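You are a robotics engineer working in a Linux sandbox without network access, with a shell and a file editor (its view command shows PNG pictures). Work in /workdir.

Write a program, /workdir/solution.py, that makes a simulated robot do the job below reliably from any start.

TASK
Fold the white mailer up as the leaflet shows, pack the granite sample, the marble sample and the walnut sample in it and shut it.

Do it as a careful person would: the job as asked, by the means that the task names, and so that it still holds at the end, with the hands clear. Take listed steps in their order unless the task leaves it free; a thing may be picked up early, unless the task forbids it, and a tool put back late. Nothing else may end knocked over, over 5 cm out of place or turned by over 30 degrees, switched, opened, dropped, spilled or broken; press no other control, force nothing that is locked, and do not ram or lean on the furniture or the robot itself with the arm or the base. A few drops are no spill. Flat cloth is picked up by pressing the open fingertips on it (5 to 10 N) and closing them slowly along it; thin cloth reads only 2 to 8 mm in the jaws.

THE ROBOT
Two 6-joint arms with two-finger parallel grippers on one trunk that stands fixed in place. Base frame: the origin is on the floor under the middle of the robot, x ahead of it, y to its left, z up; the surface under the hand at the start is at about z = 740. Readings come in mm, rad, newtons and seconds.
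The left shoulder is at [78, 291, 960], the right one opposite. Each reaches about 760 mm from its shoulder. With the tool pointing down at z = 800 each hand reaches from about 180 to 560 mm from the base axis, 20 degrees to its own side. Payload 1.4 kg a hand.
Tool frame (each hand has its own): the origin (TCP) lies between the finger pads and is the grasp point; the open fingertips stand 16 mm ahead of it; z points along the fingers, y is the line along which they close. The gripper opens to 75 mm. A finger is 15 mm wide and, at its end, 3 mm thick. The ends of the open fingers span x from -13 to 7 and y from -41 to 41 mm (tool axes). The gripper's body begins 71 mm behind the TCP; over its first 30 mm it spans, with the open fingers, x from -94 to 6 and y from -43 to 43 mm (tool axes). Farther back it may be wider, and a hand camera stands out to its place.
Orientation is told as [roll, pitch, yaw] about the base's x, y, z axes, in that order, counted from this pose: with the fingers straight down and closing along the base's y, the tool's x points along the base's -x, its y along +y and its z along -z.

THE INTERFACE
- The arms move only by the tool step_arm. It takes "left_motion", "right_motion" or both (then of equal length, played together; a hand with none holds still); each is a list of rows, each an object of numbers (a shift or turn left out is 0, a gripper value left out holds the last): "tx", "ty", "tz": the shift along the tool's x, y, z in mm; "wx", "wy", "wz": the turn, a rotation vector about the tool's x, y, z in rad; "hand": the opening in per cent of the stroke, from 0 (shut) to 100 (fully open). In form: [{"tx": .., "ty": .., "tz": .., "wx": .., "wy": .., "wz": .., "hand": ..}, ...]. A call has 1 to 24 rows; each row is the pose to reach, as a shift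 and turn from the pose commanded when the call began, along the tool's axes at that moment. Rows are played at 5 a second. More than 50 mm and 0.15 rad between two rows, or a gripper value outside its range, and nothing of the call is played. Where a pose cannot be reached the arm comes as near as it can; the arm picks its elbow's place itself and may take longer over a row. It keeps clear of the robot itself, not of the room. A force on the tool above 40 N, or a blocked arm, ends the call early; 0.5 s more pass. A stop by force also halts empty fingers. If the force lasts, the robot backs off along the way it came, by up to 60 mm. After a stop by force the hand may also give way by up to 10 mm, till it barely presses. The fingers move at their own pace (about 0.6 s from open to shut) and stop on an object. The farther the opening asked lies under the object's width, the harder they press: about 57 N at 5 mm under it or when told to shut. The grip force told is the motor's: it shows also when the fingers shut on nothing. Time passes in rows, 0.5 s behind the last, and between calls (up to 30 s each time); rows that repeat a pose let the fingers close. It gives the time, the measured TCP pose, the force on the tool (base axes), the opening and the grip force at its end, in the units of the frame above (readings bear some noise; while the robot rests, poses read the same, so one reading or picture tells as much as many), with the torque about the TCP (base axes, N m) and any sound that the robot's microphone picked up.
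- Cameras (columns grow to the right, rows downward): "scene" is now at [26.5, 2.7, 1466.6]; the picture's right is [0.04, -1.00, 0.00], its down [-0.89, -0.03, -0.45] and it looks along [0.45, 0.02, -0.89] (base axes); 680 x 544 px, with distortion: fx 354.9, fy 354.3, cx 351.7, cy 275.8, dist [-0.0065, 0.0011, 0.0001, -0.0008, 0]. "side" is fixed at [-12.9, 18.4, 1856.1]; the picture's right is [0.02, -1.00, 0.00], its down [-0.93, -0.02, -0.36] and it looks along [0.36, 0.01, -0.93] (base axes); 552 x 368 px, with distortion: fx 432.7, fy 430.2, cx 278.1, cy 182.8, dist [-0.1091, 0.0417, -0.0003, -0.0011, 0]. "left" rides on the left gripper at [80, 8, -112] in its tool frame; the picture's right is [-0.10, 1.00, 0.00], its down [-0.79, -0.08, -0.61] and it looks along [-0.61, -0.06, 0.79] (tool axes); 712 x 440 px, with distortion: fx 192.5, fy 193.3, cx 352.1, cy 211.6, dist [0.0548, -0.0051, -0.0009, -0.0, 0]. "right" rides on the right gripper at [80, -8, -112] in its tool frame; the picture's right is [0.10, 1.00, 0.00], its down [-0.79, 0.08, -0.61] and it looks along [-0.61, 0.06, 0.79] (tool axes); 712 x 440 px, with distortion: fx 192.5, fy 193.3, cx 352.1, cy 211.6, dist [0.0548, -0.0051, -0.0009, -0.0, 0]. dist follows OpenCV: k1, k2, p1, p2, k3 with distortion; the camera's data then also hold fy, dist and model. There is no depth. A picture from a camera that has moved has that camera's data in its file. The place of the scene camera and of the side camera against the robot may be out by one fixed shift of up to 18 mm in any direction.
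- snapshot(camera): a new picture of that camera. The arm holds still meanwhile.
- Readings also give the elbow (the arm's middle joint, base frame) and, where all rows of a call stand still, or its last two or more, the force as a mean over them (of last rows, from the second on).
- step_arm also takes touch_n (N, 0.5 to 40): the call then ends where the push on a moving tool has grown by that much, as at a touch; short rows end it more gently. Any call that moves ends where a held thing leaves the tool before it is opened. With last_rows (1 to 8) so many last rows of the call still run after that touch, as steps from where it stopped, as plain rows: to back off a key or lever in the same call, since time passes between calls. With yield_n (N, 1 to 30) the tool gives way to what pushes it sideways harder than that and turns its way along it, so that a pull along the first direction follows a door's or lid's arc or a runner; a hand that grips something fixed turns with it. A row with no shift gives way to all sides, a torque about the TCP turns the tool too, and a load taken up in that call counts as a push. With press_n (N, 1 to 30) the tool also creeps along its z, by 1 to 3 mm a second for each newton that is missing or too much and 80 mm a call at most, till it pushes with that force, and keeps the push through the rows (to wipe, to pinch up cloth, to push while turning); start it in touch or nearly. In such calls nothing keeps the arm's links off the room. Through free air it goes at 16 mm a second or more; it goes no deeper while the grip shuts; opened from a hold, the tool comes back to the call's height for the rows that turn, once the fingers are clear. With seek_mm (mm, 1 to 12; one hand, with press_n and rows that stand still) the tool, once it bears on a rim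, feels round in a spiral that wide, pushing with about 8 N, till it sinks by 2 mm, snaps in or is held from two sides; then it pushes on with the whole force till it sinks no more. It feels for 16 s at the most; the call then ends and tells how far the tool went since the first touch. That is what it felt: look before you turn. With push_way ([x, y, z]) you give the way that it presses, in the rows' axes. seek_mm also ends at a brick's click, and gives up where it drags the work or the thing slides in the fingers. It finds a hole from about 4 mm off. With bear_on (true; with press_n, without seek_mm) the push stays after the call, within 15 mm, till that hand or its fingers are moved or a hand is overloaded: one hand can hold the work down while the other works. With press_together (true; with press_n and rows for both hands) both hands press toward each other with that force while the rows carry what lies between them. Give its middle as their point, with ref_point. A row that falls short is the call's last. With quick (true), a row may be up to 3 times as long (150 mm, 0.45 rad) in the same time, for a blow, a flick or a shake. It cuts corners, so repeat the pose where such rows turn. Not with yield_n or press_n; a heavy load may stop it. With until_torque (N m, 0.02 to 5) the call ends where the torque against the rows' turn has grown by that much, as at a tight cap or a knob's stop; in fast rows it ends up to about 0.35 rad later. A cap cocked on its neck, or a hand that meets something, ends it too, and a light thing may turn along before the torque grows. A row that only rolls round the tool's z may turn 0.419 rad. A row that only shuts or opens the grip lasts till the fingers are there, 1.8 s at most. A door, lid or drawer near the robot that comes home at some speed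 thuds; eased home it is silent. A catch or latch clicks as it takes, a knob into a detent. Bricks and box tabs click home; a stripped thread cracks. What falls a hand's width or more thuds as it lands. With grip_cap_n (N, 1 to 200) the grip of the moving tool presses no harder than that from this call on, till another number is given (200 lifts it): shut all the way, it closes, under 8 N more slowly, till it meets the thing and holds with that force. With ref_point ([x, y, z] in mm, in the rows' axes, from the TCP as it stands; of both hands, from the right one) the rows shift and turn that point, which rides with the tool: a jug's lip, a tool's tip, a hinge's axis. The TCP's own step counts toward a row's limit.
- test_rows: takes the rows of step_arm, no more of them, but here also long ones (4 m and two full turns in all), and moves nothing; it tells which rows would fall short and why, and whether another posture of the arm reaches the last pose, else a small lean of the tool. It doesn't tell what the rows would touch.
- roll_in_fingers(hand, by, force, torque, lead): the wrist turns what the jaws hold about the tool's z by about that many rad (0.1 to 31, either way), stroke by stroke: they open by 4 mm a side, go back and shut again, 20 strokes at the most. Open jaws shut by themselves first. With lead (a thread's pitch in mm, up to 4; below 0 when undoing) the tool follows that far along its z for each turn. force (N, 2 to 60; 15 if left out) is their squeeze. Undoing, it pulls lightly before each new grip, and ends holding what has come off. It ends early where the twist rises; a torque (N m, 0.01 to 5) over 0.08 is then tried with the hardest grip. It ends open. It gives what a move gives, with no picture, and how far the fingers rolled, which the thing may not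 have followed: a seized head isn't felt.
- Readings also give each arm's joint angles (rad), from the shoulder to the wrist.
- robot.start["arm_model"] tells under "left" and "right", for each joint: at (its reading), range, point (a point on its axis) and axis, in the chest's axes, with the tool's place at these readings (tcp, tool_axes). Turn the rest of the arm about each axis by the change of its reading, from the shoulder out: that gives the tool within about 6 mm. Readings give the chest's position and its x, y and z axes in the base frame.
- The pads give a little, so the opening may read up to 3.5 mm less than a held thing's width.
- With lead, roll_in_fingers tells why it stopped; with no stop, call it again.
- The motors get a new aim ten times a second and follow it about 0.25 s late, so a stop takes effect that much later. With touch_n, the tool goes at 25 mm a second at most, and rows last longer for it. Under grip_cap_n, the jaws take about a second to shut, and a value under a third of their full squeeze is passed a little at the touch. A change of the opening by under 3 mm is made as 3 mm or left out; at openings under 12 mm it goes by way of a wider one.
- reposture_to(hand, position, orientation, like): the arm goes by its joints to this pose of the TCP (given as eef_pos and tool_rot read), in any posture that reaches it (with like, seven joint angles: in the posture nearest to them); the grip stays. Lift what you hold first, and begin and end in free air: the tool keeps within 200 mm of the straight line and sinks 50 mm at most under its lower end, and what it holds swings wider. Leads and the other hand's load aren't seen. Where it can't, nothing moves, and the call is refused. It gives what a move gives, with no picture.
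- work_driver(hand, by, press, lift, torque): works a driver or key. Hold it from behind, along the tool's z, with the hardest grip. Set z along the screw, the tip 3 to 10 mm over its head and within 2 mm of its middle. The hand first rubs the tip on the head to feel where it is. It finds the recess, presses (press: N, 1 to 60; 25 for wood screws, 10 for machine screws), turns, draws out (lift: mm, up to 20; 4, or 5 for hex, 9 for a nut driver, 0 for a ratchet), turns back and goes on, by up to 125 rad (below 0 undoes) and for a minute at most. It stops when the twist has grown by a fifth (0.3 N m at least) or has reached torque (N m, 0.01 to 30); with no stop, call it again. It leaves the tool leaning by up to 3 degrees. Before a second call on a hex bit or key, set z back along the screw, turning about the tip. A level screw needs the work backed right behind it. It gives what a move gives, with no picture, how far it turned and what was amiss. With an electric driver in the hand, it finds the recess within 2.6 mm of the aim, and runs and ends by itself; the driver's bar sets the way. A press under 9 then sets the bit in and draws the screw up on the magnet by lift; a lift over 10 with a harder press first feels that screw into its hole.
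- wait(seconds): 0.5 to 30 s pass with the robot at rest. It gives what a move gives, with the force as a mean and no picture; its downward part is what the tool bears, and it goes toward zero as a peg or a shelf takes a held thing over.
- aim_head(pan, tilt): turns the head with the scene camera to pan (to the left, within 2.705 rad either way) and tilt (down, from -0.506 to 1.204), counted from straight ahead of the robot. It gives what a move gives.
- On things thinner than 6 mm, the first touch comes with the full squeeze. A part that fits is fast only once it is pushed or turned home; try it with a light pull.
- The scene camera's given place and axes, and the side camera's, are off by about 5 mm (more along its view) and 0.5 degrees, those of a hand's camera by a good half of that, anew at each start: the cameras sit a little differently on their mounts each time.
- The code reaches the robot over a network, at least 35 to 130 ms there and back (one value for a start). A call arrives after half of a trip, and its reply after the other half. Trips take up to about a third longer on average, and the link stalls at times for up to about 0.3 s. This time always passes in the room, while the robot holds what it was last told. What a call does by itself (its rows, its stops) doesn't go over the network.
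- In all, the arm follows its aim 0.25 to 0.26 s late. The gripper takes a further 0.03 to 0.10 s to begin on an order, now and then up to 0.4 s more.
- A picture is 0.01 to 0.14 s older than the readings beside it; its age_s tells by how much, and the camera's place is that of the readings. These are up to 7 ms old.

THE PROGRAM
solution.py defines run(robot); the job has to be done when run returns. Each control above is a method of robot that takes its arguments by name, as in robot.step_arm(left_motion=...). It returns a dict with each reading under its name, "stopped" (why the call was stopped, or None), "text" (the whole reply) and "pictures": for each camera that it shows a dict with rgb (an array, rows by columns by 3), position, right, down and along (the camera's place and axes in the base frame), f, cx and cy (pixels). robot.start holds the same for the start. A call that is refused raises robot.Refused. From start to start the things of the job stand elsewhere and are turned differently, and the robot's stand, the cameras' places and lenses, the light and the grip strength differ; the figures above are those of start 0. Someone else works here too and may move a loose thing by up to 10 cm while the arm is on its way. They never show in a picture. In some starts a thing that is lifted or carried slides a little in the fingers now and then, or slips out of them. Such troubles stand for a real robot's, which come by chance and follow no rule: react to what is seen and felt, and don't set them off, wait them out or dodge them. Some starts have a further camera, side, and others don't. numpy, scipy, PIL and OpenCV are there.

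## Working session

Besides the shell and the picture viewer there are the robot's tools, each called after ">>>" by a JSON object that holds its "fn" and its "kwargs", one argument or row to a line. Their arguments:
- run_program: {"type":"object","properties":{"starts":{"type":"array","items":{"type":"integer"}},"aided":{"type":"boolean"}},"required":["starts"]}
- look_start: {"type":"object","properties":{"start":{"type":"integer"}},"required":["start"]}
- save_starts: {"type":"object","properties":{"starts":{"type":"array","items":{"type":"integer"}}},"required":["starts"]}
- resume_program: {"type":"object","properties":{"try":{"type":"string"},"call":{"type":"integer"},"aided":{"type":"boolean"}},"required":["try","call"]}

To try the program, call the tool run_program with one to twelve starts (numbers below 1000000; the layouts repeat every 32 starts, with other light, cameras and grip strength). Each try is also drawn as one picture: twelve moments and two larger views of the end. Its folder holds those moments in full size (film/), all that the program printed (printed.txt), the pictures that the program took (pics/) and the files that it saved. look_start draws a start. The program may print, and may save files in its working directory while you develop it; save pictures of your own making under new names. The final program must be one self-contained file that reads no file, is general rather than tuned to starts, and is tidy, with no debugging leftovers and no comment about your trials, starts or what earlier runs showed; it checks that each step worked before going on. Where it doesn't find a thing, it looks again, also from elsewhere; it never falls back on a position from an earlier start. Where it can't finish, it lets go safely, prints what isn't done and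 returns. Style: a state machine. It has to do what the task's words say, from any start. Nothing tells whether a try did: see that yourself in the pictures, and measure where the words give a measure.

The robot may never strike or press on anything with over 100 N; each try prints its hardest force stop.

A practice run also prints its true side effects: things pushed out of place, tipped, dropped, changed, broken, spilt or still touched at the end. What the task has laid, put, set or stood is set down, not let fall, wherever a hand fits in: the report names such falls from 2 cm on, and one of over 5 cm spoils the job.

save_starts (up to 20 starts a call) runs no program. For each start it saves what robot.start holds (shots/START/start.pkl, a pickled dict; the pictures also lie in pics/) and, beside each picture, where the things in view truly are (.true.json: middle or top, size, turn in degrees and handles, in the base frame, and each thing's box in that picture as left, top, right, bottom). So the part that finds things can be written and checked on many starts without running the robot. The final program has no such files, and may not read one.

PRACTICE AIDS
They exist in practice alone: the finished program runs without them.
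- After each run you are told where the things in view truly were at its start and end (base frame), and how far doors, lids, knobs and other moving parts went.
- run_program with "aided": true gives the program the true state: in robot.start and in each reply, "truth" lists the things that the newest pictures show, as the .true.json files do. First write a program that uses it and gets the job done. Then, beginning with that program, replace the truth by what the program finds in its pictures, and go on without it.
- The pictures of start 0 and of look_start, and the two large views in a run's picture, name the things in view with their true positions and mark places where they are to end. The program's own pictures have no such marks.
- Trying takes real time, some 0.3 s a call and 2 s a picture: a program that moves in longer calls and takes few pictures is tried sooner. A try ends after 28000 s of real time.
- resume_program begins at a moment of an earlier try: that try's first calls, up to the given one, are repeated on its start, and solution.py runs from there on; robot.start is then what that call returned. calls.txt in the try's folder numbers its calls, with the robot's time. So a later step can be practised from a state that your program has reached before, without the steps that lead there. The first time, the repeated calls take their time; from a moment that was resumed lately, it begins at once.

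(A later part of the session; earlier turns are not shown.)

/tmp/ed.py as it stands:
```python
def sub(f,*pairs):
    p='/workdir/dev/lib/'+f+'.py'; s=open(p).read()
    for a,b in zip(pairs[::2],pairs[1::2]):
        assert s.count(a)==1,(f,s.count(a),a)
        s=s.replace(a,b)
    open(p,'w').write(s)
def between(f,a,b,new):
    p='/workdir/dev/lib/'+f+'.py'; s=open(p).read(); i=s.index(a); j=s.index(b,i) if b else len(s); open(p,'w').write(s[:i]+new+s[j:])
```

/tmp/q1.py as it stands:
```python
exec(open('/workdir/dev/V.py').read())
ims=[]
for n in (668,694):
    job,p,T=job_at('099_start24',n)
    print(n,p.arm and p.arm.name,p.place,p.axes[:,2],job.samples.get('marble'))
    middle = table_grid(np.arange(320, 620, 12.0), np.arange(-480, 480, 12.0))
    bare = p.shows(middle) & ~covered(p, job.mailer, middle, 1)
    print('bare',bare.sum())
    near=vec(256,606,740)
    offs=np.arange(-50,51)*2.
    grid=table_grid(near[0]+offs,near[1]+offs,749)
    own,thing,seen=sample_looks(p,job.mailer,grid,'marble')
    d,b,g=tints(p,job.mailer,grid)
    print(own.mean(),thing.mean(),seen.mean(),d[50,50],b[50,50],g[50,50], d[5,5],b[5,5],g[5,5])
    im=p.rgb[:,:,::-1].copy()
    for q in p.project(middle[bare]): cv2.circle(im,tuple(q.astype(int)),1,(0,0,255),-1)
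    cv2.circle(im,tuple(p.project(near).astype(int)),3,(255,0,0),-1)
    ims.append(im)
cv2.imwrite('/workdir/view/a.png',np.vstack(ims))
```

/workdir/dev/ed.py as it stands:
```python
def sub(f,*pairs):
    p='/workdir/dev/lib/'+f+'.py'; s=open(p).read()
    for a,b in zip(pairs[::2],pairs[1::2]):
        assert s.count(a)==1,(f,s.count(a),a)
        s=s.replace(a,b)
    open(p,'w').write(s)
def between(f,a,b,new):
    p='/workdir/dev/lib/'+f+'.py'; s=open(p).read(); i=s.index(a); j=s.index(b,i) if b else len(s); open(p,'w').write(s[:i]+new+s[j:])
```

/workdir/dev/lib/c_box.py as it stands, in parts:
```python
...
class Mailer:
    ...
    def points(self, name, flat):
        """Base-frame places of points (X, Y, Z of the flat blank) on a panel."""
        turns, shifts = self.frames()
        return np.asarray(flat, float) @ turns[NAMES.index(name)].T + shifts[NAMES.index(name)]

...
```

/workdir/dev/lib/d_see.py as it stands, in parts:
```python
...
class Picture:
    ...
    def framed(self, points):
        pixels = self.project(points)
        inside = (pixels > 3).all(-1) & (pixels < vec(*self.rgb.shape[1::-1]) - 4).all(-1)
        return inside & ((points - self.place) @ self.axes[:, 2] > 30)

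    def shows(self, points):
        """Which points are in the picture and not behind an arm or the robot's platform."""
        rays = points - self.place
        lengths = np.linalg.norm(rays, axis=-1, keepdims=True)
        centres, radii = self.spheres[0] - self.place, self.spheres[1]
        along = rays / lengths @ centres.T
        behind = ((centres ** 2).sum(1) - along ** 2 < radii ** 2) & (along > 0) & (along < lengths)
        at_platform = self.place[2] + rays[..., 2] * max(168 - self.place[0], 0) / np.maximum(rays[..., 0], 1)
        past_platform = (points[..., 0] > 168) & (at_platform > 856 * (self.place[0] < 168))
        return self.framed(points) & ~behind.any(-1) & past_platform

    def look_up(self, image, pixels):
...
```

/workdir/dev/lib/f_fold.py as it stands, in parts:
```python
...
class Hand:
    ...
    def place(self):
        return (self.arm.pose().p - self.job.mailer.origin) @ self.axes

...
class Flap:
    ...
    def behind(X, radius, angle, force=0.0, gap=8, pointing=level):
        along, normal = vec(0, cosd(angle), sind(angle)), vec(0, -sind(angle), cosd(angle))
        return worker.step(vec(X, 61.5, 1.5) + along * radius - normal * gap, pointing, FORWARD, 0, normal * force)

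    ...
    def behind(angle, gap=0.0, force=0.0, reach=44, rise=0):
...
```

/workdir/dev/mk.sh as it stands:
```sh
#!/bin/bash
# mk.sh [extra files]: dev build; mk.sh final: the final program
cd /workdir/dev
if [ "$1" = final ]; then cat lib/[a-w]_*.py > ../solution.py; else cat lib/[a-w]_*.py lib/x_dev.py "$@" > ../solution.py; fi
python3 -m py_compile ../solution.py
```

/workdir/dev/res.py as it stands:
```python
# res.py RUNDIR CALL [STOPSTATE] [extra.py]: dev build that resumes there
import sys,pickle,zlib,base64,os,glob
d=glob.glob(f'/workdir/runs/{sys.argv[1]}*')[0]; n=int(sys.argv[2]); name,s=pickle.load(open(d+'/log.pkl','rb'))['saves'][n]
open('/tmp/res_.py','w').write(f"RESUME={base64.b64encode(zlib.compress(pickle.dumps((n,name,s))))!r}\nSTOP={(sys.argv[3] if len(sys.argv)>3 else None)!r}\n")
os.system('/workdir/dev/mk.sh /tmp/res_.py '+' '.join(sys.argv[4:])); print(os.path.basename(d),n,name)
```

View /workdir/start0/pics/000_side.png

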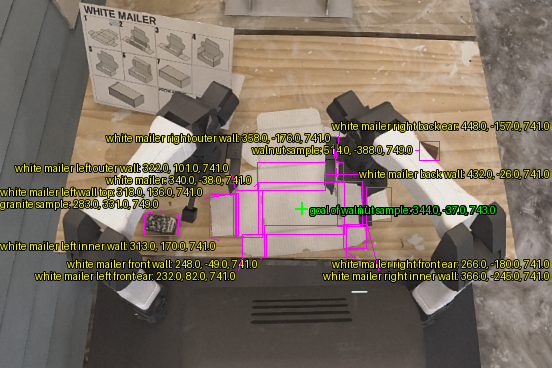

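```bash
cd /workdir/dev; python3 - <<'E'
exec(open('/workdir/dev/ed.py').read())
sub('d_see','''        at_platform = self.place[2] + rays[..., 2] * max(168 - self.place[0], 0) / np.maximum(rays[..., 0], 1)
        past_platform = (points[..., 0] > 168) & (at_platform > 856 * (self.place[0] < 168))
        return self.framed(points) & ~behind.any(-1) & past_platform
''','''        at_rim = self.place + rays * max(168 - self.place[0], 0) / np.maximum(rays[..., :1], 1)
        past_platform = (self.place[0] > 168) | (at_rim[..., 2] > 856) | (np.abs(at_rim[..., 1]) > 480)
        return self.framed(points) & ~behind.any(-1) & past_platform & (points[..., 0] > 168)
''')
E
python3 /tmp/q1.py; cat /tmp/rs.py; python3 res.py 098_start24 648 "tuck flap" /tmp/rs.py; cat lib/h_job.py
```

```text
668 left [118.7 618.4 879.6] [ 0.9 -0.1 -0.5] Sample(p=array([256., 606., 740.]), yaw=176.0)
bare 694
0.11673847 0.32955194 0.8374669 0.17904711 0.3592677 0.23082018 0.71718216 0.3499465 0.1218462
694 left [121.8 620.3 882.6] [ 0.9 -0.1 -0.5] Sample(p=array([256., 606., 740.]), yaw=176.0)
bare 729
0.10824713 0.31870043 0.8536418 0.15136147 0.34220982 0.21705484 0.49850893 0.35931635 0.14264488
def begin(job,name):
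    job.rig.take(job.rig.robot.r.start); job.rig.anchor(*job.rig.arms); job.stand_back(); job.review([])
    job.vain['marble'].append(job.samples.pop('marble').p); job.tries['pack marble']=1
    return next_state(job,'pack marble')
098_start24 648 pack marble


# ---------------------------------------------------------------- the job

# Poses (place, pointing, camera, in a hand's axes) like those of the work, from which the arms are calibrated.
CALIBRATION_POSES = [
    ((235, -50, 130), (-0.3, 0.15, -1), (1, -0.7, 0)), ((70, -15, 80), HOLDING, OUTWARD),
    ((240, -10, 65), (-0.19, 0, -1), FORWARD), ((70, 130, 80), (-0.3, 0.3, -1), (1, -0.7, 0)),
    ((175, 100, 70), (-0.9, 0.05, -0.44), FORWARD), ((105, -12, 70), (0, 0.5, -1), FORWARD),
    ((160, -40, 65), *ear_pose(15)), ((50, 18, 70), (-0.55, 0, -1), FORWARD),
    ((200, 10, 100), (-0.87, 0.4, -0.58), (-0.5, -0.87, 0)), ((80, -115, 65), (-0.3, 0.25, -1), OUTWARD),
]


class Job:
    """What is known of the bench, the mailer and the samples, and the looks that keep it up to date."""

    def __init__(self, robot):
        self.rig, self.calibration = Rig(robot), Calibration()
        self.left, self.right = self.hands = [Hand(self, arm) for arm in self.rig.arms]
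        self.station = Mailer(382, -10, -90)
        self.mailer = self.bench = None
        self.samples, self.packed, self.vain = {}, {}, {kind: [] for kind in SAMPLES}
        self.tries, self.clicks, self.finished = Counter(), Counter(), set()

    def fold(self, name):
        return self.mailer.folds[name]

    def expect(self, folds):
        self.mailer.folds.update(folds)

    def missing(self):
        return [kind for kind in SAMPLES if kind not in self.samples and kind not in self.packed]

    def in_place(self, tolerance):
        """The mailer is near its station, or is not to be dragged any more."""
        return self.mailer.distance_from(self.station) < tolerance or self.fold("lid") > 25

    def stand_back(self):
        self.rig.swing(*[(hand.arm, hand.aside()) for hand in self.hands])

    def stand_wide(self):
        self.rig.swing(*[(arm, Step(vec(215, 430 * arm.side, 915), tool_axes(-EZ, (-1, 0.3 * arm.side, 0))))
                         for arm in self.rig.arms])

    def pictures(self, arms):
        return [self.rig.picture()] + [self.rig.picture(arm) for arm in arms]

    def look(self, doubts, arms=None):
        """Measures the mailer's place and folds; searches for it if it is not where it was."""
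        pictures = self.pictures(self.rig.arms if arms is None else arms)
        locked = {name for hand in self.hands if self.clicks[hand.end + "side"] > 1 for name in locked_folds(hand.end)}
        doubts = [(low, high) for low, high in doubts if locked.isdisjoint(low)]
        self.expect(dict.fromkeys(locked, 90))
        seen = self.mailer.changed()
        best = track(pictures, seen, doubts), seen
        if best[0] < 0.7:
            turns = np.arange(-180, 180, 4) if self.fold("front") < 45 else np.arange(-72, 73, 4)
            for seen in search_mailer(pictures[0], self.mailer, self.mailer.pose[2] + turns)[:4]:
                best = max(best, (track(pictures, seen, doubts), seen), key=lambda pair: pair[0])
        if best[0] < 0.5:
            raise Trouble("the mailer is not seen")
        self.mailer = best[1]
        for hand in self.hands:
            if side_done(self, hand.end):
                self.expect(locked_folds(hand.end))

    def review(self, doubts):
        """Looks at what has come of a step, and again from farther off if the mailer is not made out."""
        try:
            if self.fold("lid") > 25:
                self.rig.swing(*[(hand.arm, hand.abreast()) for hand in self.hands])
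            self.look(doubts, None if "calibrate" in self.finished else [])
        except Trouble:
            self.stand_wide()
            self.look(doubts, [])
            self.stand_back()
        if self.bench:
            self.station = choose_station(self.bench, flat=self.fold("front") < 45)

    def confirm(self, *arms):
        """Checks that the mailer is still where the hands are making for."""
        seen = self.mailer.changed()
        share = track(self.pictures(arms), seen, [])
        if share < 0.5 or seen.distance_from(self.mailer) > 8:
            raise Trouble("the mailer has moved")
        if arms:
            self.mailer.pose = seen.pose

    def survey(self, again):
        """Finds the flat blank."""
        self.stand_wide()
        self.rig.take(self.rig.robot.aim_head(pan=(0.0, 0.15, -0.15)[again % 3], tilt=1.1))
        picture = self.rig.picture()
        for blank in search_mailer(picture, self.station, range(-180, 180, 4))[:4]:
            if track([picture], blank, []) > 0.6:
                self.mailer = Mailer(*blank.pose)
                return

    def map_bench(self, again):
        self.stand_wide()
        self.look([], [])
        self.bench = Bench(self.rig.picture(), self.mailer)

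    def calibrate(self, count):
        blank, before = Mailer(*self.mailer.pose), len(self.calibration.sightings)
        poses = CALIBRATION_POSES[:count]
        self.calibration.add(self.rig.picture(), blank)
        for pair in zip(poses, poses[1:] + poses[:1]):
            self.rig.swing(*[(hand.arm, hand.step(*pose, mailer=Mailer(382, -10, -90)))
                             for hand, pose in zip(self.hands, pair)])
            for arm in self.rig.arms:
                self.calibration.add(self.rig.picture(arm), blank)
        self.stand_back()
        seen = blank.changed()
        still = track([self.rig.picture()], seen, []) > 0.6 and seen.distance_from(blank) < 5
        if not still or len(self.calibration.sightings) < before + count:
            self.calibration.forget(blank)
            raise Trouble("the blank was not seen well enough")
        self.mailer = seen

    def find_samples(self, again):
        """Looks for the missing samples from one place after another."""
        for stand in (self.stand_wide, self.stand_back)[::-1 if again % 2 else 1]:
            stand()
            pictures, slack = self.pictures(self.rig.arms), min(0.015 * again, 0.1)
            for kind in self.missing():
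                sample = search_sample(pictures, self.mailer, self.bench, kind, slack, self.vain[kind])
                if sample and (np.abs(self.mailer.local(sample.p)[:2]) < (100, 60)).all():
                    self.packed[kind] = self.mailer.local(sample.p) + 3 * EZ
                elif sample:
                    self.samples[kind] = sample
            if not self.missing():
                break
        self.stand_back()

    def withdraw(self, arm):
        """Sets down what a hand holds, draws it back along its fingers, and brings it up and out to its side."""
        rig, middle = self.rig, self.station.pose[1]
        if rig.carrying and 39 < arm.gap < 48 and arm.aim.grip == 0:
            with suppress(Trouble):
                rig.move((arm, lifted(arm.aim, TABLE + 5 - arm.aim.p[2])), speed=5, touch_n=10)
        now = arm.pose()._replace(grip=min(arm.gap + (10 if rig.carrying or arm.gap < 3 else 40), 75))
        back = now.p - 40 * now.R[:, 2]
        up = vec(*back[:2], max(back[2], TABLE + 100))
        out = vec(up[0], middle + arm.side * max(arm.side * (up[1] - middle), 220), up[2])
        for place in (now.p, now.p, back, up, out):
            with suppress(Trouble):
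                rig.move((arm, arm.leaned(now._replace(p=place))), speed=15, grip_cap_n=200)
        rig.anchor(arm)

    def let_go(self):
        """Frees both hands, the one that holds the mailer down last, and stands back."""
        for _ in range(3):
            for hand in sorted(self.hands, key=lambda hand: hand.pinned is not None):
                if hand.other.pinned:
                    with suppress(Trouble):
                        hand.other.press(10)
                self.withdraw(hand.arm)
                hand.pinned = None
            self.rig.carrying = False
            with suppress(Trouble):
                return self.stand_back()
        raise Trouble("the hands are not free")


# ---------------------------------------------------------------- the state machine

# A state: its action (job, earlier tries), whether its goal holds (job, degrees of slack), the folds that have to be
# measured after it, and how often it may be tried.
State = namedtuple("State", "act holds doubts tries", defaults=((), 5))


def folded(job, slack, wanted):
    return all(job.fold(name) >= angle - slack for name, angle in wanted.items())


def ears_begun(job):
    return any(job.fold(name) > 45 for name in NAMES if "ear" in name)


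def ears_of(wall, low, high):
    return [doubt(f"{end} {wall} ear", low, high) for end in ("left", "right")]


def ears_state(end):
    ears = f"{end} front ear", f"{end} back ear"
    return State(lambda job, again: fold_ears(getattr(job, end), again),
                 lambda job, slack: folded(job, slack, dict.fromkeys(ears, EAR_WANTED)) or side_done(job, end + " ")
                 or side_curled(job, end + " "),
                 [doubt("front", 65, 110), doubt("back", 65, 100)] + [doubt(ear, -60, 120) for ear in ears])


def side_state(end):
    shapes = ((0, 0, 0), (90, 90, 90)), ((0, 0, 0), (12, 115, 48)), ((45, 40, 10), (45, 80, 70))
    doubts = [(side_folds(end + " ", *low), side_folds(end + " ", *high)) for low, high in shapes]
    return State(lambda job, again: roll_side(getattr(job, end), again), lambda job, slack: side_done(job, end + " "),
                 doubts + [doubt(name, 0, 100) for name in side_folds(end + " ", 0, 0, 0)])


def packing_state(kind):
    return State(lambda job, again: pack_sample(job, kind, again), lambda job, slack: kind in job.packed, tries=8)


def wing_state(end):
    return State(lambda job, again: fold_wing(getattr(job, end), again),
                 lambda job, slack: folded(job, slack, {end + " wing": 89}) or job.fold("lid") > 75,
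                 [doubt("lid", -20, 10), doubt(end + " wing", -10, 115)])


STATES = {
    "survey": State(Job.survey, lambda job, slack: job.mailer is not None),
    "calibrate": State(lambda job, again: job.calibrate(6), lambda job, slack: "calibrate" in job.finished),
    "map bench": State(Job.map_bench, lambda job, slack: job.bench is not None),
    "find samples": State(Job.find_samples, lambda job, slack: not job.missing(), tries=12),
    "clear bench": State(clear_bench, lambda job, slack: slack > 18 or side_done(job, "right ")
                         or not samples_in_the_way(job), tries=12),
    "bring mailer": State(move_mailer, lambda job, slack: job.in_place(45), tries=12),
    "place mailer": State(move_mailer, lambda job, slack: job.in_place((11 if job.fold("front") < 45 else 20) + slack),
                          tries=12),
    "refine calibration": State(lambda job, again: job.calibrate(10),
                                lambda job, slack: "refine calibration" in job.finished),
    "front wall": State(fold_front_wall, lambda job, slack: folded(job, slack, {"front": 88}) or ears_begun(job),
                        [doubt("front", 0, 110)] + ears_of("front", -75, 10)),
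    "lift lid": State(lift_lid, lambda job, slack: job.fold("back") > 25,
                      [doubt("back", 0, 70), doubt("right wing", 0, 60)]),
    "back wall": State(fold_back_wall, lambda job, slack: folded(job, slack, {"back": 87}) or ears_begun(job),
                       [doubt("back", 40, 105)] + ears_of("back", -75, 10)),
    "left ears": ears_state("left"),
    "right ears": ears_state("right"),
    "square walls": State(square_walls, lambda job, slack: side_done(job, "left ")
                          or "square walls" in job.finished and folded(job, slack, {"front": 85, "back": 85}),
                          [doubt("front", 70, 105), doubt("back", 70, 100)]),
    "left side": side_state("left"),
    "flatten wing": State(flatten_wing, lambda job, slack: job.fold("right wing") < 12 + slack
                          or side_done(job, "right "), [doubt("right wing", -25, 50)]),
    "right side": side_state("right"),
    **{"pack " + kind: packing_state(kind) for kind in SAMPLES},
    "tuck flap": State(fold_tuck_flap, lambda job, slack: folded(job, slack, {"tuck": 55}),
                       [doubt("lid", -20, 10), doubt("tuck", -10, 90)]),
    "left wing": wing_state("left"),
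    "right wing": wing_state("right"),
    "shut lid": State(shut_lid, lambda job, slack: job.fold("lid") > 78, [doubt("lid", -10, 92)]),
    "press lid": State(press_lid, lambda job, slack: folded(job, slack, {"lid": 88}), [doubt("lid", 30, 92)]),
}


def next_state(job, last):
    """The first state whose goal does not hold. Goals are eased for states that are past or often tried."""
    order = list(STATES)
    for name, state in STATES.items():
        slack = 2 * max(job.tries[name] - 1, 0) + 3 * (order.index(name) < order.index(last))
        if not state.holds(job, slack):
            return name
    return None


def perform(job, name):
    """Carries out a state's action, lets go if it goes wrong, and looks at what came of it."""
    state, errors = STATES[name], (Trouble, job.rig.robot.Refused)
    job.tries[name] += 1
    job.rig.clicks = job.clicks[name]
    try:
        state.act(job, job.tries[name] - 1)
        job.finished.add(name)
    except errors as trouble:
        print(f"{name}: {trouble}")
        job.let_go()
    job.clicks[name] = job.rig.clicks
    job.rig.anchor(*[arm for arm in job.rig.arms if arm.adrift])
    if job.mailer:
        job.review(state.doubts)


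def run(robot):
    job, name = Job(robot), "survey"
    try:
        while name and job.tries[name] < STATES[name].tries:
            perform(job, name)
            name = next_state(job, name)
    except (Trouble, robot.Refused) as trouble:
        print(f"{name}: {trouble}")
    if name:
        print("Not done:", ", ".join(list(STATES)[list(STATES).index(name):]))
```

>>> {"fn": "resume_program", "kwargs": {
  "try": "095_start24",
  "call": 485,
  "aided": true
}}

```text
start 24: the program ran to its end; ended at 993 s after 65 calls; force stops 0; side effects: none; picture: runs/100_start24/film.png
truly, at the start (base frame, mm): white mailer middle [299.0, 215.0, 741.0], turned -95.0 degrees; granite sample middle [595.0, 431.0, 749.0], turned 103.0 degrees; white mailer inside top [303.0, 215.0, 743.0], turned -95.0 degrees; marble sample middle [287.0, 513.0, 749.0], turned 86.0 degrees; walnut sample middle [445.0, -234.0, 749.0], turned -46.0 degrees; white mailer right wall top middle [283.0, 41.0, 741.0], turned to 0.0 degrees (shut 90.0, open 0.0); white mailer right inner wall middle [280.0, 7.0, 741.0], turned to 0.0 degrees (shut 90.0, open 0.0); white mailer right outer wall middle [286.0, 76.0, 741.0], turned to 0.0 degrees (shut 90.0, open 0.0); white mailer left front ear middle [220.0, 356.0, 741.0], turned to -0.0 degrees (shut 90.0, open 0.0); white mailer left outer wall middle [312.0, 355.0, 741.0], turned to 0.0 degrees (shut 90.0, open 0.0); white mailer right front ear middle [196.0, 92.0, 741.0], turned to -0.0 degrees (shut 90.0, open 0.0); white mailer front wall middle [207.0, 224.0, 741.0], turned to 0.0 degrees (shut 90.0, open 0.0); white mailer left wall top middle [315.0, 389.0, 741.0], turned to 0.0 degrees (shut 90.0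, open 0.0); white mailer right back ear middle [378.0, 75.0, 741.0], turned to 0.0 degrees (shut 90.0, open 0.0); white mailer left inner wall middle [318.0, 424.0, 741.0], turned to 0.0 degrees (shut 90.0, open 0.0); white mailer left back ear middle [403.0, 339.0, 741.0], turned to 0.0 degrees (shut 90.0, open 0.0)
truly, at the end (base frame, mm): white mailer middle [386.0, -4.0, 741.0], turned -88.0 degrees; granite sample middle [387.0, 45.0, 752.0], turned 91.0 degrees; white mailer inside top [390.0, -4.0, 743.0], turned -88.0 degrees; marble sample middle [384.0, -3.0, 752.0], turned 91.0 degrees; walnut sample middle [394.0, -58.0, 752.0], turned -90.0 degrees; white mailer left wall top middle [383.0, 101.0, 805.0], turned to 89.5 degrees (shut 90.0, open 0.0); white mailer left lid wing middle [446.0, 118.0, 865.0], turned to 0.1 degrees (shut 90.0, open 0.0); white mailer right wall top middle [389.0, -109.0, 805.0], turned to 85.3 degrees (shut 90.0, open 0.0); white mailer left outer wall middle [383.0, 104.0, 773.0], turned to 89.6 degrees (shut 90.0, open 0.0); white mailer right lid wing middle [455.0, -123.0, 865.0], turned to -5.3 degrees (shut 90.0, open 0.0); white mailer left inner wall middle [383.0, 97.0, 774.0], turned to 89.9 degrees (shut 90.0, open 0.0); white mailer right outer wall middle [389.0, -113.0, 773.0], turned to 89.6 degrees (shut 90.0, open 0.0); white mailer right inner wall middle [389.0, -105.0, 774.0], turned to 94.0 degrees (shut 90.0, open 0.0); white mailer lid middle [450.0, -2.0, 864.0], turned to -0.8 degrees (shut 90.0, open 0.0); white mailer front wall middle [324.0, -6.0, 773.0], turned to 89.2 degrees (shut 90.0, open 0.0); white mailer tuck flap middle [452.0, -2.0, 952.0], turned to 0.0 degrees (shut 90.0, open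 0.0)
truly, parts that move: white mailer right wall top turns from 90 (shut) to 0 (open) degrees: 0 at the start, 0 to 85.3 on the way, 85.3 at the end; white mailer right inner wall turns from 90 (shut) to 0 (open) degrees: 0 at the start, 0 to 94 on the way, 94 at the end; white mailer right outer wall turns from 90 (shut) to 0 (open) degrees: 0 at the start, 0 to 89.6 on the way, 89.6 at the end; white mailer left front ear turns from 90 (shut) to 0 (open) degrees: -0 at the start, -0 to -0 on the way, -0 at the end; white mailer left outer wall turns from 90 (shut) to 0 (open) degrees: 0 at the start, 0 to 89.6 on the way, 89.6 at the end; white mailer right front ear turns from 90 (shut) to 0 (open) degrees: -0 at the start, -0 to -0 on the way, -0 at the end; white mailer front wall turns from 90 (shut) to 0 (open) degrees: 0 at the start, 0 to 89.2 on the way, 89.2 at the end; white mailer left wall top turns from 90 (shut) to 0 (open) degrees: 0 at the start, 0 to 89.5 on the way, 89.5 at the end
end tuck flap {'find samples': 1, 'pack marble': 1}
```

```bash
cd /workdir/dev; ./mk.sh final; awk 'length>120' ../solution.py | head; wc -l ../solution.py; python3 -m pyflakes ../solution.py 2>&1 | head; python3 -c "import ast;ast.parse(open('/workdir/solution.py').read())"; grep -n "open(\|truth\|pickle" ../solution.py
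```

```text
2230 ../solution.py
python3.13: No module named pyflakes
```

>>> {"fn": "run_program", "kwargs": {
  "starts": [216,217,223,200,203,205,208,211,213,220]
}}

```text
start 216: the program ran to its end; ended at 1217 s after 616 calls; force stops 0; side effects: none; picture: runs/101_start216/film.png
truly, at the start (base frame, mm): white mailer middle [299.0, 215.0, 741.0], turned -95.0 degrees; granite sample middle [595.0, 431.0, 749.0], turned 103.0 degrees; white mailer inside top [303.0, 215.0, 743.0], turned -95.0 degrees; marble sample middle [287.0, 513.0, 749.0], turned 86.0 degrees; walnut sample middle [445.0, -234.0, 749.0], turned -46.0 degrees; white mailer right wall top middle [283.0, 41.0, 741.0], turned to 0.0 degrees (shut 90.0, open 0.0); white mailer right outer wall middle [286.0, 76.0, 741.0], turned to 0.0 degrees (shut 90.0, open 0.0); white mailer right inner wall middle [280.0, 7.0, 741.0], turned to 0.0 degrees (shut 90.0, open 0.0); white mailer left inner wall middle [318.0, 424.0, 741.0], turned to 0.0 degrees (shut 90.0, open 0.0); white mailer left wall top middle [315.0, 389.0, 741.0], turned to 0.0 degrees (shut 90.0, open 0.0); white mailer right front ear middle [196.0, 92.0, 741.0], turned to -0.0 degrees (shut 90.0, open 0.0); white mailer left outer wall middle [312.0, 355.0, 741.0], turned to 0.0 degrees (shut 90.0, open 0.0); white mailer right back ear middle [378.0, 75.0, 741.0], turned to 0.0 degrees (shut 90.0, open 0.0); white mailer left front ear middle [220.0, 356.0, 741.0], turned to -0.0 degrees (shut 90.0, open 0.0); white mailer left back ear middle [403.0, 339.0, 741.0], turned to 0.0 degrees (shut 90.0, open 0.0); white mailer front wall middle [207.0, 224.0, 741.0], turned to 0.0 degrees (shut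 90.0, open 0.0)
truly, at the end (base frame, mm): white mailer middle [382.0, -5.0, 741.0], turned -88.0 degrees; granite sample middle [383.0, 51.0, 752.0], turned 92.0 degrees; white mailer inside top [386.0, -4.0, 743.0], turned -88.0 degrees; marble sample middle [388.0, 1.0, 752.0], turned 90.0 degrees; walnut sample middle [387.0, -52.0, 752.0], turned -89.0 degrees; white mailer left wall top middle [378.0, 101.0, 804.0], turned to 94.8 degrees (shut 90.0, open 0.0); white mailer right wall top middle [386.0, -110.0, 804.0], turned to 92.7 degrees (shut 90.0, open 0.0); white mailer left outer wall middle [378.0, 104.0, 773.0], turned to 89.6 degrees (shut 90.0, open 0.0); white mailer left back ear middle [412.0, 102.0, 771.0], turned to 89.6 degrees (shut 90.0, open 0.0); white mailer left inner wall middle [379.0, 97.0, 773.0], turned to 85.1 degrees (shut 90.0, open 0.0); white mailer right outer wall middle [386.0, -113.0, 773.0], turned to 89.6 degrees (shut 90.0, open 0.0); white mailer left lid wing middle [379.0, 90.0, 779.0], turned to 95.5 degrees (shut 90.0, open 0.0); white mailer left front ear middle [344.0, 99.0, 772.0], turned to 89.5 degrees (shut 90.0, open 0.0); white mailer right inner wall middle [386.0, -106.0, 773.0], turned to 86.6 degrees (shut 90.0, open 0.0); white mailer right front ear middle [352.0, -111.0, 772.0], turned to 89.5 degrees (shut 90.0, open 0.0); white mailer right lid wing middle [386.0, -99.0, 779.0], turned to 95.7 degrees (shut 90.0, open 0.0)
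truly, parts that move: white mailer right wall top turns from 90 (shut) to 0 (open) degrees: 0 at the start, 0 to 99.4 on the way, 92.7 at the end; white mailer right outer wall turns from 90 (shut) to 0 (open) degrees: 0 at the start, 0 to 90.4 on the way, 89.6 at the end; white mailer right inner wall turns from 90 (shut) to 0 (open) degrees: 0 at the start, 0 to 109.5 on the way, 86.6 at the end; white mailer left inner wall turns from 90 (shut) to 0 (open) degrees: 0 at the start, 0 to 99 on the way, 85.1 at the end; white mailer left wall top turns from 90 (shut) to 0 (open) degrees: 0 at the start, 0 to 99.1 on the way, 94.8 at the end; white mailer right front ear turns from 90 (shut) to 0 (open) degrees: -0 at the start, -71.2 to 158.8 on the way, 89.5 at the end; white mailer left outer wall turns from 90 (shut) to 0 (open) degrees: 0 at the start, -0.1 to 90.4 on the way, 89.6 at the end; white mailer right back ear turns from 90 (shut) to 0 (open) degrees: 0 at the start, -51.3 to 156.6 on the way, 89.5 at the end

start 217: the program ran to its end; ended at 1179 s after 627 calls; force stops 1, the hardest at 40 N; side effects: none; picture: runs/101_start217/film.png
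truly, at the start (base frame, mm): white mailer middle [369.0, 41.0, 741.0], turned -105.0 degrees; granite sample middle [371.0, 354.0, 749.0], turned 86.0 degrees; white mailer inside top [373.0, 40.0, 743.0], turned -105.0 degrees; marble sample middle [577.0, 325.0, 749.0], turned -94.0 degrees; walnut sample middle [488.0, -237.0, 749.0], turned 144.0 degrees; white mailer right front ear middle [247.0, -63.0, 741.0], turned to -0.0 degrees (shut 90.0, open 0.0); white mailer right outer wall middle [333.0, -94.0, 741.0], turned to 0.0 degrees (shut 90.0, open 0.0); white mailer right wall top middle [324.0, -128.0, 741.0], turned to 0.0 degrees (shut 90.0, open 0.0); white mailer front wall middle [280.0, 65.0, 741.0], turned to 0.0 degrees (shut 90.0, open 0.0); white mailer left front ear middle [315.0, 193.0, 741.0], turned to -0.0 degrees (shut 90.0, open 0.0); white mailer right inner wall middle [315.0, -161.0, 741.0], turned to 0.0 degrees (shut 90.0, open 0.0); white mailer left wall top middle [415.0, 210.0, 741.0], turned to 0.0 degrees (shut 90.0, open 0.0); white mailer left inner wall middle [423.0, 243.0, 741.0], turned to 0.0 degrees (shut 90.0, open 0.0); white mailer left outer wall middle [406.0, 177.0, 741.0], turned to 0.0 degrees (shut 90.0, open 0.0); white mailer right back ear middle [424.0, -110.0, 741.0], turned to 0.0 degrees (shut 90.0, open 0.0); white mailer back wall middle [459.0, 17.0, 741.0], turned to -0.0 degrees (shut 90.0, open 0.0)
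truly, at the end (base frame, mm): white mailer middle [376.0, -11.0, 741.0], turned -90.0 degrees; granite sample middle [372.0, 44.0, 752.0], turned 89.0 degrees; white mailer inside top [380.0, -11.0, 743.0], turned -90.0 degrees; marble sample middle [380.0, -7.0, 752.0], turned -90.0 degrees; walnut sample middle [379.0, -61.0, 752.0], turned 88.0 degrees; white mailer right wall top middle [375.0, -116.0, 805.0], turned to 88.2 degrees (shut 90.0, open 0.0); white mailer left wall top middle [377.0, 94.0, 804.0], turned to 93.6 degrees (shut 90.0, open 0.0); white mailer right outer wall middle [375.0, -120.0, 773.0], turned to 89.6 degrees (shut 90.0, open 0.0); white mailer left outer wall middle [377.0, 98.0, 773.0], turned to 89.6 degrees (shut 90.0, open 0.0); white mailer right back ear middle [409.0, -116.0, 771.0], turned to 89.6 degrees (shut 90.0, open 0.0); white mailer left back ear middle [410.0, 94.0, 771.0], turned to 89.6 degrees (shut 90.0, open 0.0); white mailer right inner wall middle [375.0, -112.0, 774.0], turned to 91.1 degrees (shut 90.0, open 0.0); white mailer left inner wall middle [377.0, 90.0, 773.0], turned to 85.7 degrees (shut 90.0, open 0.0); white mailer right lid wing middle [376.0, -107.0, 779.0], turned to 93.5 degrees (shut 90.0, open 0.0); white mailer left lid wing middle [377.0, 84.0, 779.0], turned to 93.7 degrees (shut 90.0, open 0.0); white mailer left front ear middle [342.0, 94.0, 772.0], turned to 89.5 degrees (shut 90.0, open 0.0)
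truly, parts that move: white mailer right front ear turns from 90 (shut) to 0 (open) degrees: -0 at the start, -72.7 to 158.4 on the way, 89.5 at the end; white mailer right outer wall turns from 90 (shut) to 0 (open) degrees: 0 at the start, 0 to 90.4 on the way, 89.6 at the end; white mailer right wall top turns from 90 (shut) to 0 (open) degrees: 0 at the start, 0 to 99 on the way, 88.2 at the end; white mailer front wall turns from 90 (shut) to 0 (open) degrees: 0 at the start, 0 to 159.3 on the way, 89.3 at the end; white mailer left front ear turns from 90 (shut) to 0 (open) degrees: -0 at the start, -72.7 to 157.3 on the way, 89.5 at the end; white mailer right inner wall turns from 90 (shut) to 0 (open) degrees: 0 at the start, 0 to 108.8 on the way, 91.1 at the end; white mailer left wall top turns from 90 (shut) to 0 (open) degrees: 0 at the start, 0 to 99.2 on the way, 93.6 at the end; white mailer left inner wall turns from 90 (shut) to 0 (open) degrees: 0 at the start, 0 to 108.1 on the way, 85.7 at the end
pack granite: a move ended early: stopped in row 1 (left hand): the force on the tool passed its limit at 40 N (the readings are from after the stop); the commanded pose is now the measured one

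start 223: the program ran to its end; ended at 1221 s after 636 calls; force stops 0; side effects: none; picture: runs/101_start223/film.png
truly, at the start (base frame, mm): white mailer middle [445.0, -143.0, 741.0], turned 11.0 degrees; granite sample middle [218.0, 290.0, 749.0], turned -11.0 degrees; white mailer inside top [445.0, -139.0, 743.0], turned 11.0 degrees; marble sample middle [407.0, 291.0, 749.0], turned -123.0 degrees; walnut sample middle [356.0, -466.0, 749.0], turned -179.0 degrees; white mailer left lid wing middle [292.0, 16.0, 741.0], turned to 0.0 degrees (shut 90.0, open 0.0); white mailer tuck flap middle [393.0, 124.0, 741.0], turned to -0.0 degrees (shut 90.0, open 0.0); white mailer left back ear middle [298.0, -79.0, 741.0], turned to 0.0 degrees (shut 90.0, open 0.0); white mailer lid middle [410.0, 38.0, 741.0], turned to -0.0 degrees (shut 90.0, open 0.0); white mailer back wall middle [427.0, -52.0, 741.0], turned to -0.0 degrees (shut 90.0, open 0.0); white mailer left wall top middle [274.0, -177.0, 741.0], turned to 0.0 degrees (shut 90.0, open 0.0); white mailer left outer wall middle [308.0, -170.0, 741.0], turned to 0.0 degrees (shut 90.0, open 0.0); white mailer left inner wall middle [240.0, -183.0, 741.0], turned to 0.0 degrees (shut 90.0, open 0.0); white mailer left front ear middle [333.0, -259.0, 741.0], turned to -0.0 degrees (shut 90.0, open 0.0); white mailer right lid wing middle [528.0, 62.0, 741.0], turned to 0.0 degrees (shut 90.0, open 0.0); white mailer front wall middle [463.0, -234.0, 741.0], turned to 0.0 degrees (shut 90.0, open 0.0)
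truly, at the end (base frame, mm): white mailer middle [395.0, -63.0, 741.0], turned -89.0 degrees; granite sample middle [394.0, -14.0, 752.0], turned -89.0 degrees; marble sample middle [398.0, -63.0, 752.0], turned -93.0 degrees; walnut sample middle [399.0, -116.0, 752.0], turned -89.0 degrees; white mailer left wall top middle [394.0, 42.0, 804.0], turned to 92.9 degrees (shut 90.0, open 0.0); white mailer right wall top middle [396.0, -168.0, 804.0], turned to 92.7 degrees (shut 90.0, open 0.0); white mailer left outer wall middle [394.0, 46.0, 773.0], turned to 89.6 degrees (shut 90.0, open 0.0); white mailer right outer wall middle [396.0, -171.0, 773.0], turned to 89.6 degrees (shut 90.0, open 0.0); white mailer left back ear middle [427.0, 43.0, 771.0], turned to 89.6 degrees (shut 90.0, open 0.0); white mailer left inner wall middle [394.0, 39.0, 773.0], turned to 86.4 degrees (shut 90.0, open 0.0); white mailer left lid wing middle [394.0, 32.0, 779.0], turned to 95.1 degrees (shut 90.0, open 0.0); white mailer left front ear middle [359.0, 42.0, 772.0], turned to 89.6 degrees (shut 90.0, open 0.0); white mailer right inner wall middle [396.0, -164.0, 773.0], turned to 86.6 degrees (shut 90.0, open 0.0); white mailer right back ear middle [430.0, -168.0, 771.0], turned to 89.6 degrees (shut 90.0, open 0.0); white mailer right lid wing middle [397.0, -159.0, 779.0], turned to 93.2 degrees (shut 90.0, open 0.0); white mailer right front ear middle [362.0, -168.0, 772.0], turned to 89.5 degrees (shut 90.0, open 0.0)
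truly, parts that move: white mailer left lid wing turns from 90 (shut) to 0 (open) degrees: 0 at the start, 0 to 160.6 on the way, 95.1 at the end; white mailer tuck flap turns from 90 (shut) to 0 (open) degrees: -0 at the start, -0 to 110.8 on the way, 88.1 at the end; white mailer left back ear turns from 90 (shut) to 0 (open) degrees: 0 at the start, -48.1 to 159.4 on the way, 89.6 at the end; white mailer lid turns from 90 (shut) to 0 (open) degrees: -0 at the start, -22.1 to 91.5 on the way, 91.5 at the end; white mailer back wall turns from 90 (shut) to 0 (open) degrees: -0 at the start, -0 to 153.1 on the way, 90.7 at the end; white mailer left wall top turns from 90 (shut) to 0 (open) degrees: 0 at the start, 0 to 99.1 on the way, 92.9 at the end; white mailer left outer wall turns from 90 (shut) to 0 (open) degrees: 0 at the start, -0.1 to 90.5 on the way, 89.6 at the end; white mailer left inner wall turns from 90 (shut) to 0 (open) degrees: 0 at the start, 0 to 105.4 on the way, 86.4 at the end

start 200: the program ran to its end; ended at 1106 s after 583 calls; force stops 0; side effects: none; picture: runs/101_start200/film.png
truly, at the start (base frame, mm): white mailer middle [452.0, -105.0, 741.0], turned -110.0 degrees; granite sample middle [453.0, 349.0, 749.0], turned -163.0 degrees; white mailer inside top [456.0, -106.0, 743.0], turned -110.0 degrees; marble sample middle [572.0, 286.0, 749.0], turned -86.0 degrees; walnut sample middle [573.0, -395.0, 749.0], turned -64.0 degrees; white mailer left front ear middle [411.0, 51.0, 741.0], turned to -0.0 degrees (shut 90.0, open 0.0); white mailer right front ear middle [320.0, -197.0, 741.0], turned to -0.0 degrees (shut 90.0, open 0.0); white mailer front wall middle [365.0, -73.0, 741.0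], turned to 0.0 degrees (shut 90.0, open 0.0); white mailer left inner wall middle [524.0, 92.0, 741.0], turned to 0.0 degrees (shut 90.0, open 0.0); white mailer left wall top middle [512.0, 59.0, 741.0], turned to 0.0 degrees (shut 90.0, open 0.0); white mailer right outer wall middle [404.0, -236.0, 741.0], turned to 0.0 degrees (shut 90.0, open 0.0); white mailer left outer wall middle [500.0, 27.0, 741.0], turned to 0.0 degrees (shut 90.0, open 0.0); white mailer right wall top middle [391.0, -269.0, 741.0], turned to 0.0 degrees (shut 90.0, open 0.0); white mailer right inner wall middle [380.0, -301.0, 741.0], turned to 0.0 degrees (shut 90.0, open 0.0); white mailer right back ear middle [492.0, -261.0, 741.0], turned to 0.0 degrees (shut 90.0, open 0.0); white mailer back wall middle [539.0, -137.0, 741.0], turned to -0.0 degrees (shut 90.0, open 0.0)
truly, at the end (base frame, mm): white mailer middle [376.0, -11.0, 741.0], turned -91.0 degrees; granite sample middle [383.0, 41.0, 752.0], turned -93.0 degrees; white mailer inside top [380.0, -11.0, 743.0], turned -91.0 degrees; marble sample middle [381.0, -8.0, 752.0], turned -93.0 degrees; walnut sample middle [377.0, -61.0, 752.0], turned -92.0 degrees; white mailer right wall top middle [374.0, -116.0, 804.0], turned to 92.0 degrees (shut 90.0, open 0.0); white mailer left wall top middle [379.0, 95.0, 804.0], turned to 92.8 degrees (shut 90.0, open 0.0); white mailer right outer wall middle [374.0, -119.0, 773.0], turned to 89.6 degrees (shut 90.0, open 0.0); white mailer left outer wall middle [379.0, 98.0, 773.0], turned to 89.6 degrees (shut 90.0, open 0.0); white mailer right inner wall middle [374.0, -112.0, 773.0], turned to 87.4 degrees (shut 90.0, open 0.0); white mailer left back ear middle [413.0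, 94.0, 771.0], turned to 89.6 degrees (shut 90.0, open 0.0); white mailer left inner wall middle [379.0, 91.0, 773.0], turned to 86.5 degrees (shut 90.0, open 0.0); white mailer right lid wing middle [375.0, -105.0, 779.0], turned to 97.3 degrees (shut 90.0, open 0.0); white mailer left lid wing middle [379.0, 84.0, 779.0], turned to 95.7 degrees (shut 90.0, open 0.0); white mailer left front ear middle [345.0, 95.0, 772.0], turned to 89.5 degrees (shut 90.0, open 0.0); white mailer right front ear middle [339.0, -115.0, 772.0], turned to 89.5 degrees (shut 90.0, open 0.0)
truly, parts that move: white mailer left front ear turns from 90 (shut) to 0 (open) degrees: -0 at the start, -76.1 to 158.6 on the way, 89.5 at the end; white mailer right front ear turns from 90 (shut) to 0 (open) degrees: -0 at the start, -76.1 to 158 on the way, 89.5 at the end; white mailer front wall turns from 90 (shut) to 0 (open) degrees: 0 at the start, 0 to 160.4 on the way, 89.4 at the end; white mailer left inner wall turns from 90 (shut) to 0 (open) degrees: 0 at the start, 0 to 108.2 on the way, 86.5 at the end; white mailer left wall top turns from 90 (shut) to 0 (open) degrees: 0 at the start, 0 to 99.2 on the way, 92.8 at the end; white mailer right outer wall turns from 90 (shut) to 0 (open) degrees: 0 at the start, 0 to 90.5 on the way, 89.6 at the end; white mailer left outer wall turns from 90 (shut) to 0 (open) degrees: 0 at the start, -0.1 to 90.4 on the way, 89.6 at the end; white mailer right wall top turns from 90 (shut) to 0 (open) degrees: 0 at the start, 0 to 99.3 on the way, 92 at the end

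start 203: the program ran to its end; ended at 1205 s after 634 calls; force stops 0; side effects: none; picture: runs/101_start203/film.png
truly, at the start (base frame, mm): white mailer middle [365.0, -86.0, 741.0], turned -127.0 degrees; granite sample middle [447.0, 230.0, 749.0], turned 75.0 degrees; white mailer inside top [368.0, -88.0, 743.0], turned -127.0 degrees; marble sample middle [284.0, 285.0, 749.0], turned 163.0 degrees; walnut sample middle [288.0, -410.0, 749.0], turned -149.0 degrees; white mailer right outer wall middle [281.0, -197.0, 741.0], turned to 0.0 degrees (shut 90.0, open 0.0); white mailer right wall top middle [259.0, -225.0, 741.0], turned to 0.0 degrees (shut 90.0, open 0.0); white mailer left front ear middle [372.0, 75.0, 741.0], turned to -0.0 degrees (shut 90.0, open 0.0); white mailer right front ear middle [212.0, -136.0, 741.0], turned to -0.0 degrees (shut 90.0, open 0.0); white mailer front wall middle [291.0, -29.0, 741.0], turned to 0.0 degrees (shut 90.0, open 0.0); white mailer right inner wall middle [239.0, -252.0, 741.0], turned to 0.0 degrees (shut 90.0, open 0.0); white mailer right back ear middle [358.0, -247.0, 741.0], turned to 0.0 degrees (shut 90.0, open 0.0); white mailer back wall middle [439.0, -142.0, 741.0], turned to -0.0 degrees (shut 90.0, open 0.0); white mailer left outer wall middle [450.0, 26.0, 741.0], turned to 0.0 degrees (shut 90.0, open 0.0); white mailer left wall top middle [471.0, 54.0, 741.0], turned to 0.0 degrees (shut 90.0, open 0.0); white mailer right lid wing middle [440.0, -294.0, 741.0], turned to 0.0 degrees (shut 90.0, open 0.0)
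truly, at the end (base frame, mm): white mailer middle [384.0, -24.0, 741.0], turned -91.0 degrees; granite sample middle [387.0, 26.0, 752.0], turned 90.0 degrees; white mailer inside top [388.0, -24.0, 743.0], turned -91.0 degrees; marble sample middle [388.0, -24.0, 752.0], turned 87.0 degrees; walnut sample middle [388.0, -76.0, 752.0], turned -92.0 degrees; white mailer left wall top middle [387.0, 81.0, 804.0], turned to 94.9 degrees (shut 90.0, open 0.0); white mailer right wall top middle [381.0, -130.0, 805.0], turned to 88.3 degrees (shut 90.0, open 0.0); white mailer left outer wall middle [387.0, 84.0, 773.0], turned to 89.6 degrees (shut 90.0, open 0.0); white mailer right outer wall middle [381.0, -133.0, 773.0], turned to 89.6 degrees (shut 90.0, open 0.0); white mailer right back ear middle [415.0, -130.0, 771.0], turned to 89.6 degrees (shut 90.0, open 0.0); white mailer left back ear middle [420.0, 80.0, 771.0], turned to 89.6 degrees (shut 90.0, open 0.0); white mailer left inner wall middle [387.0, 78.0, 773.0], turned to 85.5 degrees (shut 90.0, open 0.0); white mailer right inner wall middle [381.0, -126.0, 774.0], turned to 91.0 degrees (shut 90.0, open 0.0); white mailer left lid wing middle [387.0, 71.0, 779.0], turned to 94.6 degrees (shut 90.0, open 0.0); white mailer right lid wing middle [382.0, -119.0, 779.0], turned to 95.2 degrees (shut 90.0, open 0.0); white mailer left front ear middle [352.0, 82.0, 772.0], turned to 89.5 degrees (shut 90.0, open 0.0)
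truly, parts that move: white mailer right outer wall turns from 90 (shut) to 0 (open) degrees: 0 at the start, 0 to 90.4 on the way, 89.6 at the end; white mailer right wall top turns from 90 (shut) to 0 (open) degrees: 0 at the start, 0 to 99.1 on the way, 88.3 at the end; white mailer left front ear turns from 90 (shut) to 0 (open) degrees: -0 at the start, -74.9 to 156.9 on the way, 89.5 at the end; white mailer right front ear turns from 90 (shut) to 0 (open) degrees: -0 at the start, -74.9 to 157.7 on the way, 89.5 at the end; white mailer front wall turns from 90 (shut) to 0 (open) degrees: 0 at the start, 0 to 160 on the way, 89.3 at the end; white mailer right inner wall turns from 90 (shut) to 0 (open) degrees: 0 at the start, 0 to 108.3 on the way, 91 at the end; white mailer right back ear turns from 90 (shut) to 0 (open) degrees: 0 at the start, -47.6 to 160.3 on the way, 89.6 at the end; white mailer back wall turns from 90 (shut) to 0 (open) degrees: -0 at the start, -0 to 153 on the way, 90.9 at the end

start 205: the program ran to its end; ended at 1202 s after 624 calls; force stops 0; side effects: none; picture: runs/101_start205/film.png
truly, at the start (base frame, mm): white mailer middle [489.0, -65.0, 741.0], turned 21.0 degrees; granite sample middle [431.0, 466.0, 749.0], turned -141.0 degrees; white mailer inside top [487.0, -62.0, 743.0], turned 21.0 degrees; marble sample middle [555.0, 349.0, 749.0], turned -99.0 degrees; walnut sample middle [565.0, -255.0, 749.0], turned -162.0 degrees; white mailer left front ear middle [397.0, -198.0, 741.0], turned to -0.0 degrees (shut 90.0, open 0.0); white mailer left inner wall middle [293.0, -139.0, 741.0], turned to 0.0 degrees (shut 90.0, open 0.0); white mailer left wall top middle [325.0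, -127.0, 741.0], turned to 0.0 degrees (shut 90.0, open 0.0); white mailer left outer wall middle [358.0, -115.0, 741.0], turned to 0.0 degrees (shut 90.0, open 0.0); white mailer tuck flap middle [392.0, 189.0, 741.0], turned to -0.0 degrees (shut 90.0, open 0.0); white mailer front wall middle [521.0, -152.0, 741.0], turned to 0.0 degrees (shut 90.0, open 0.0)
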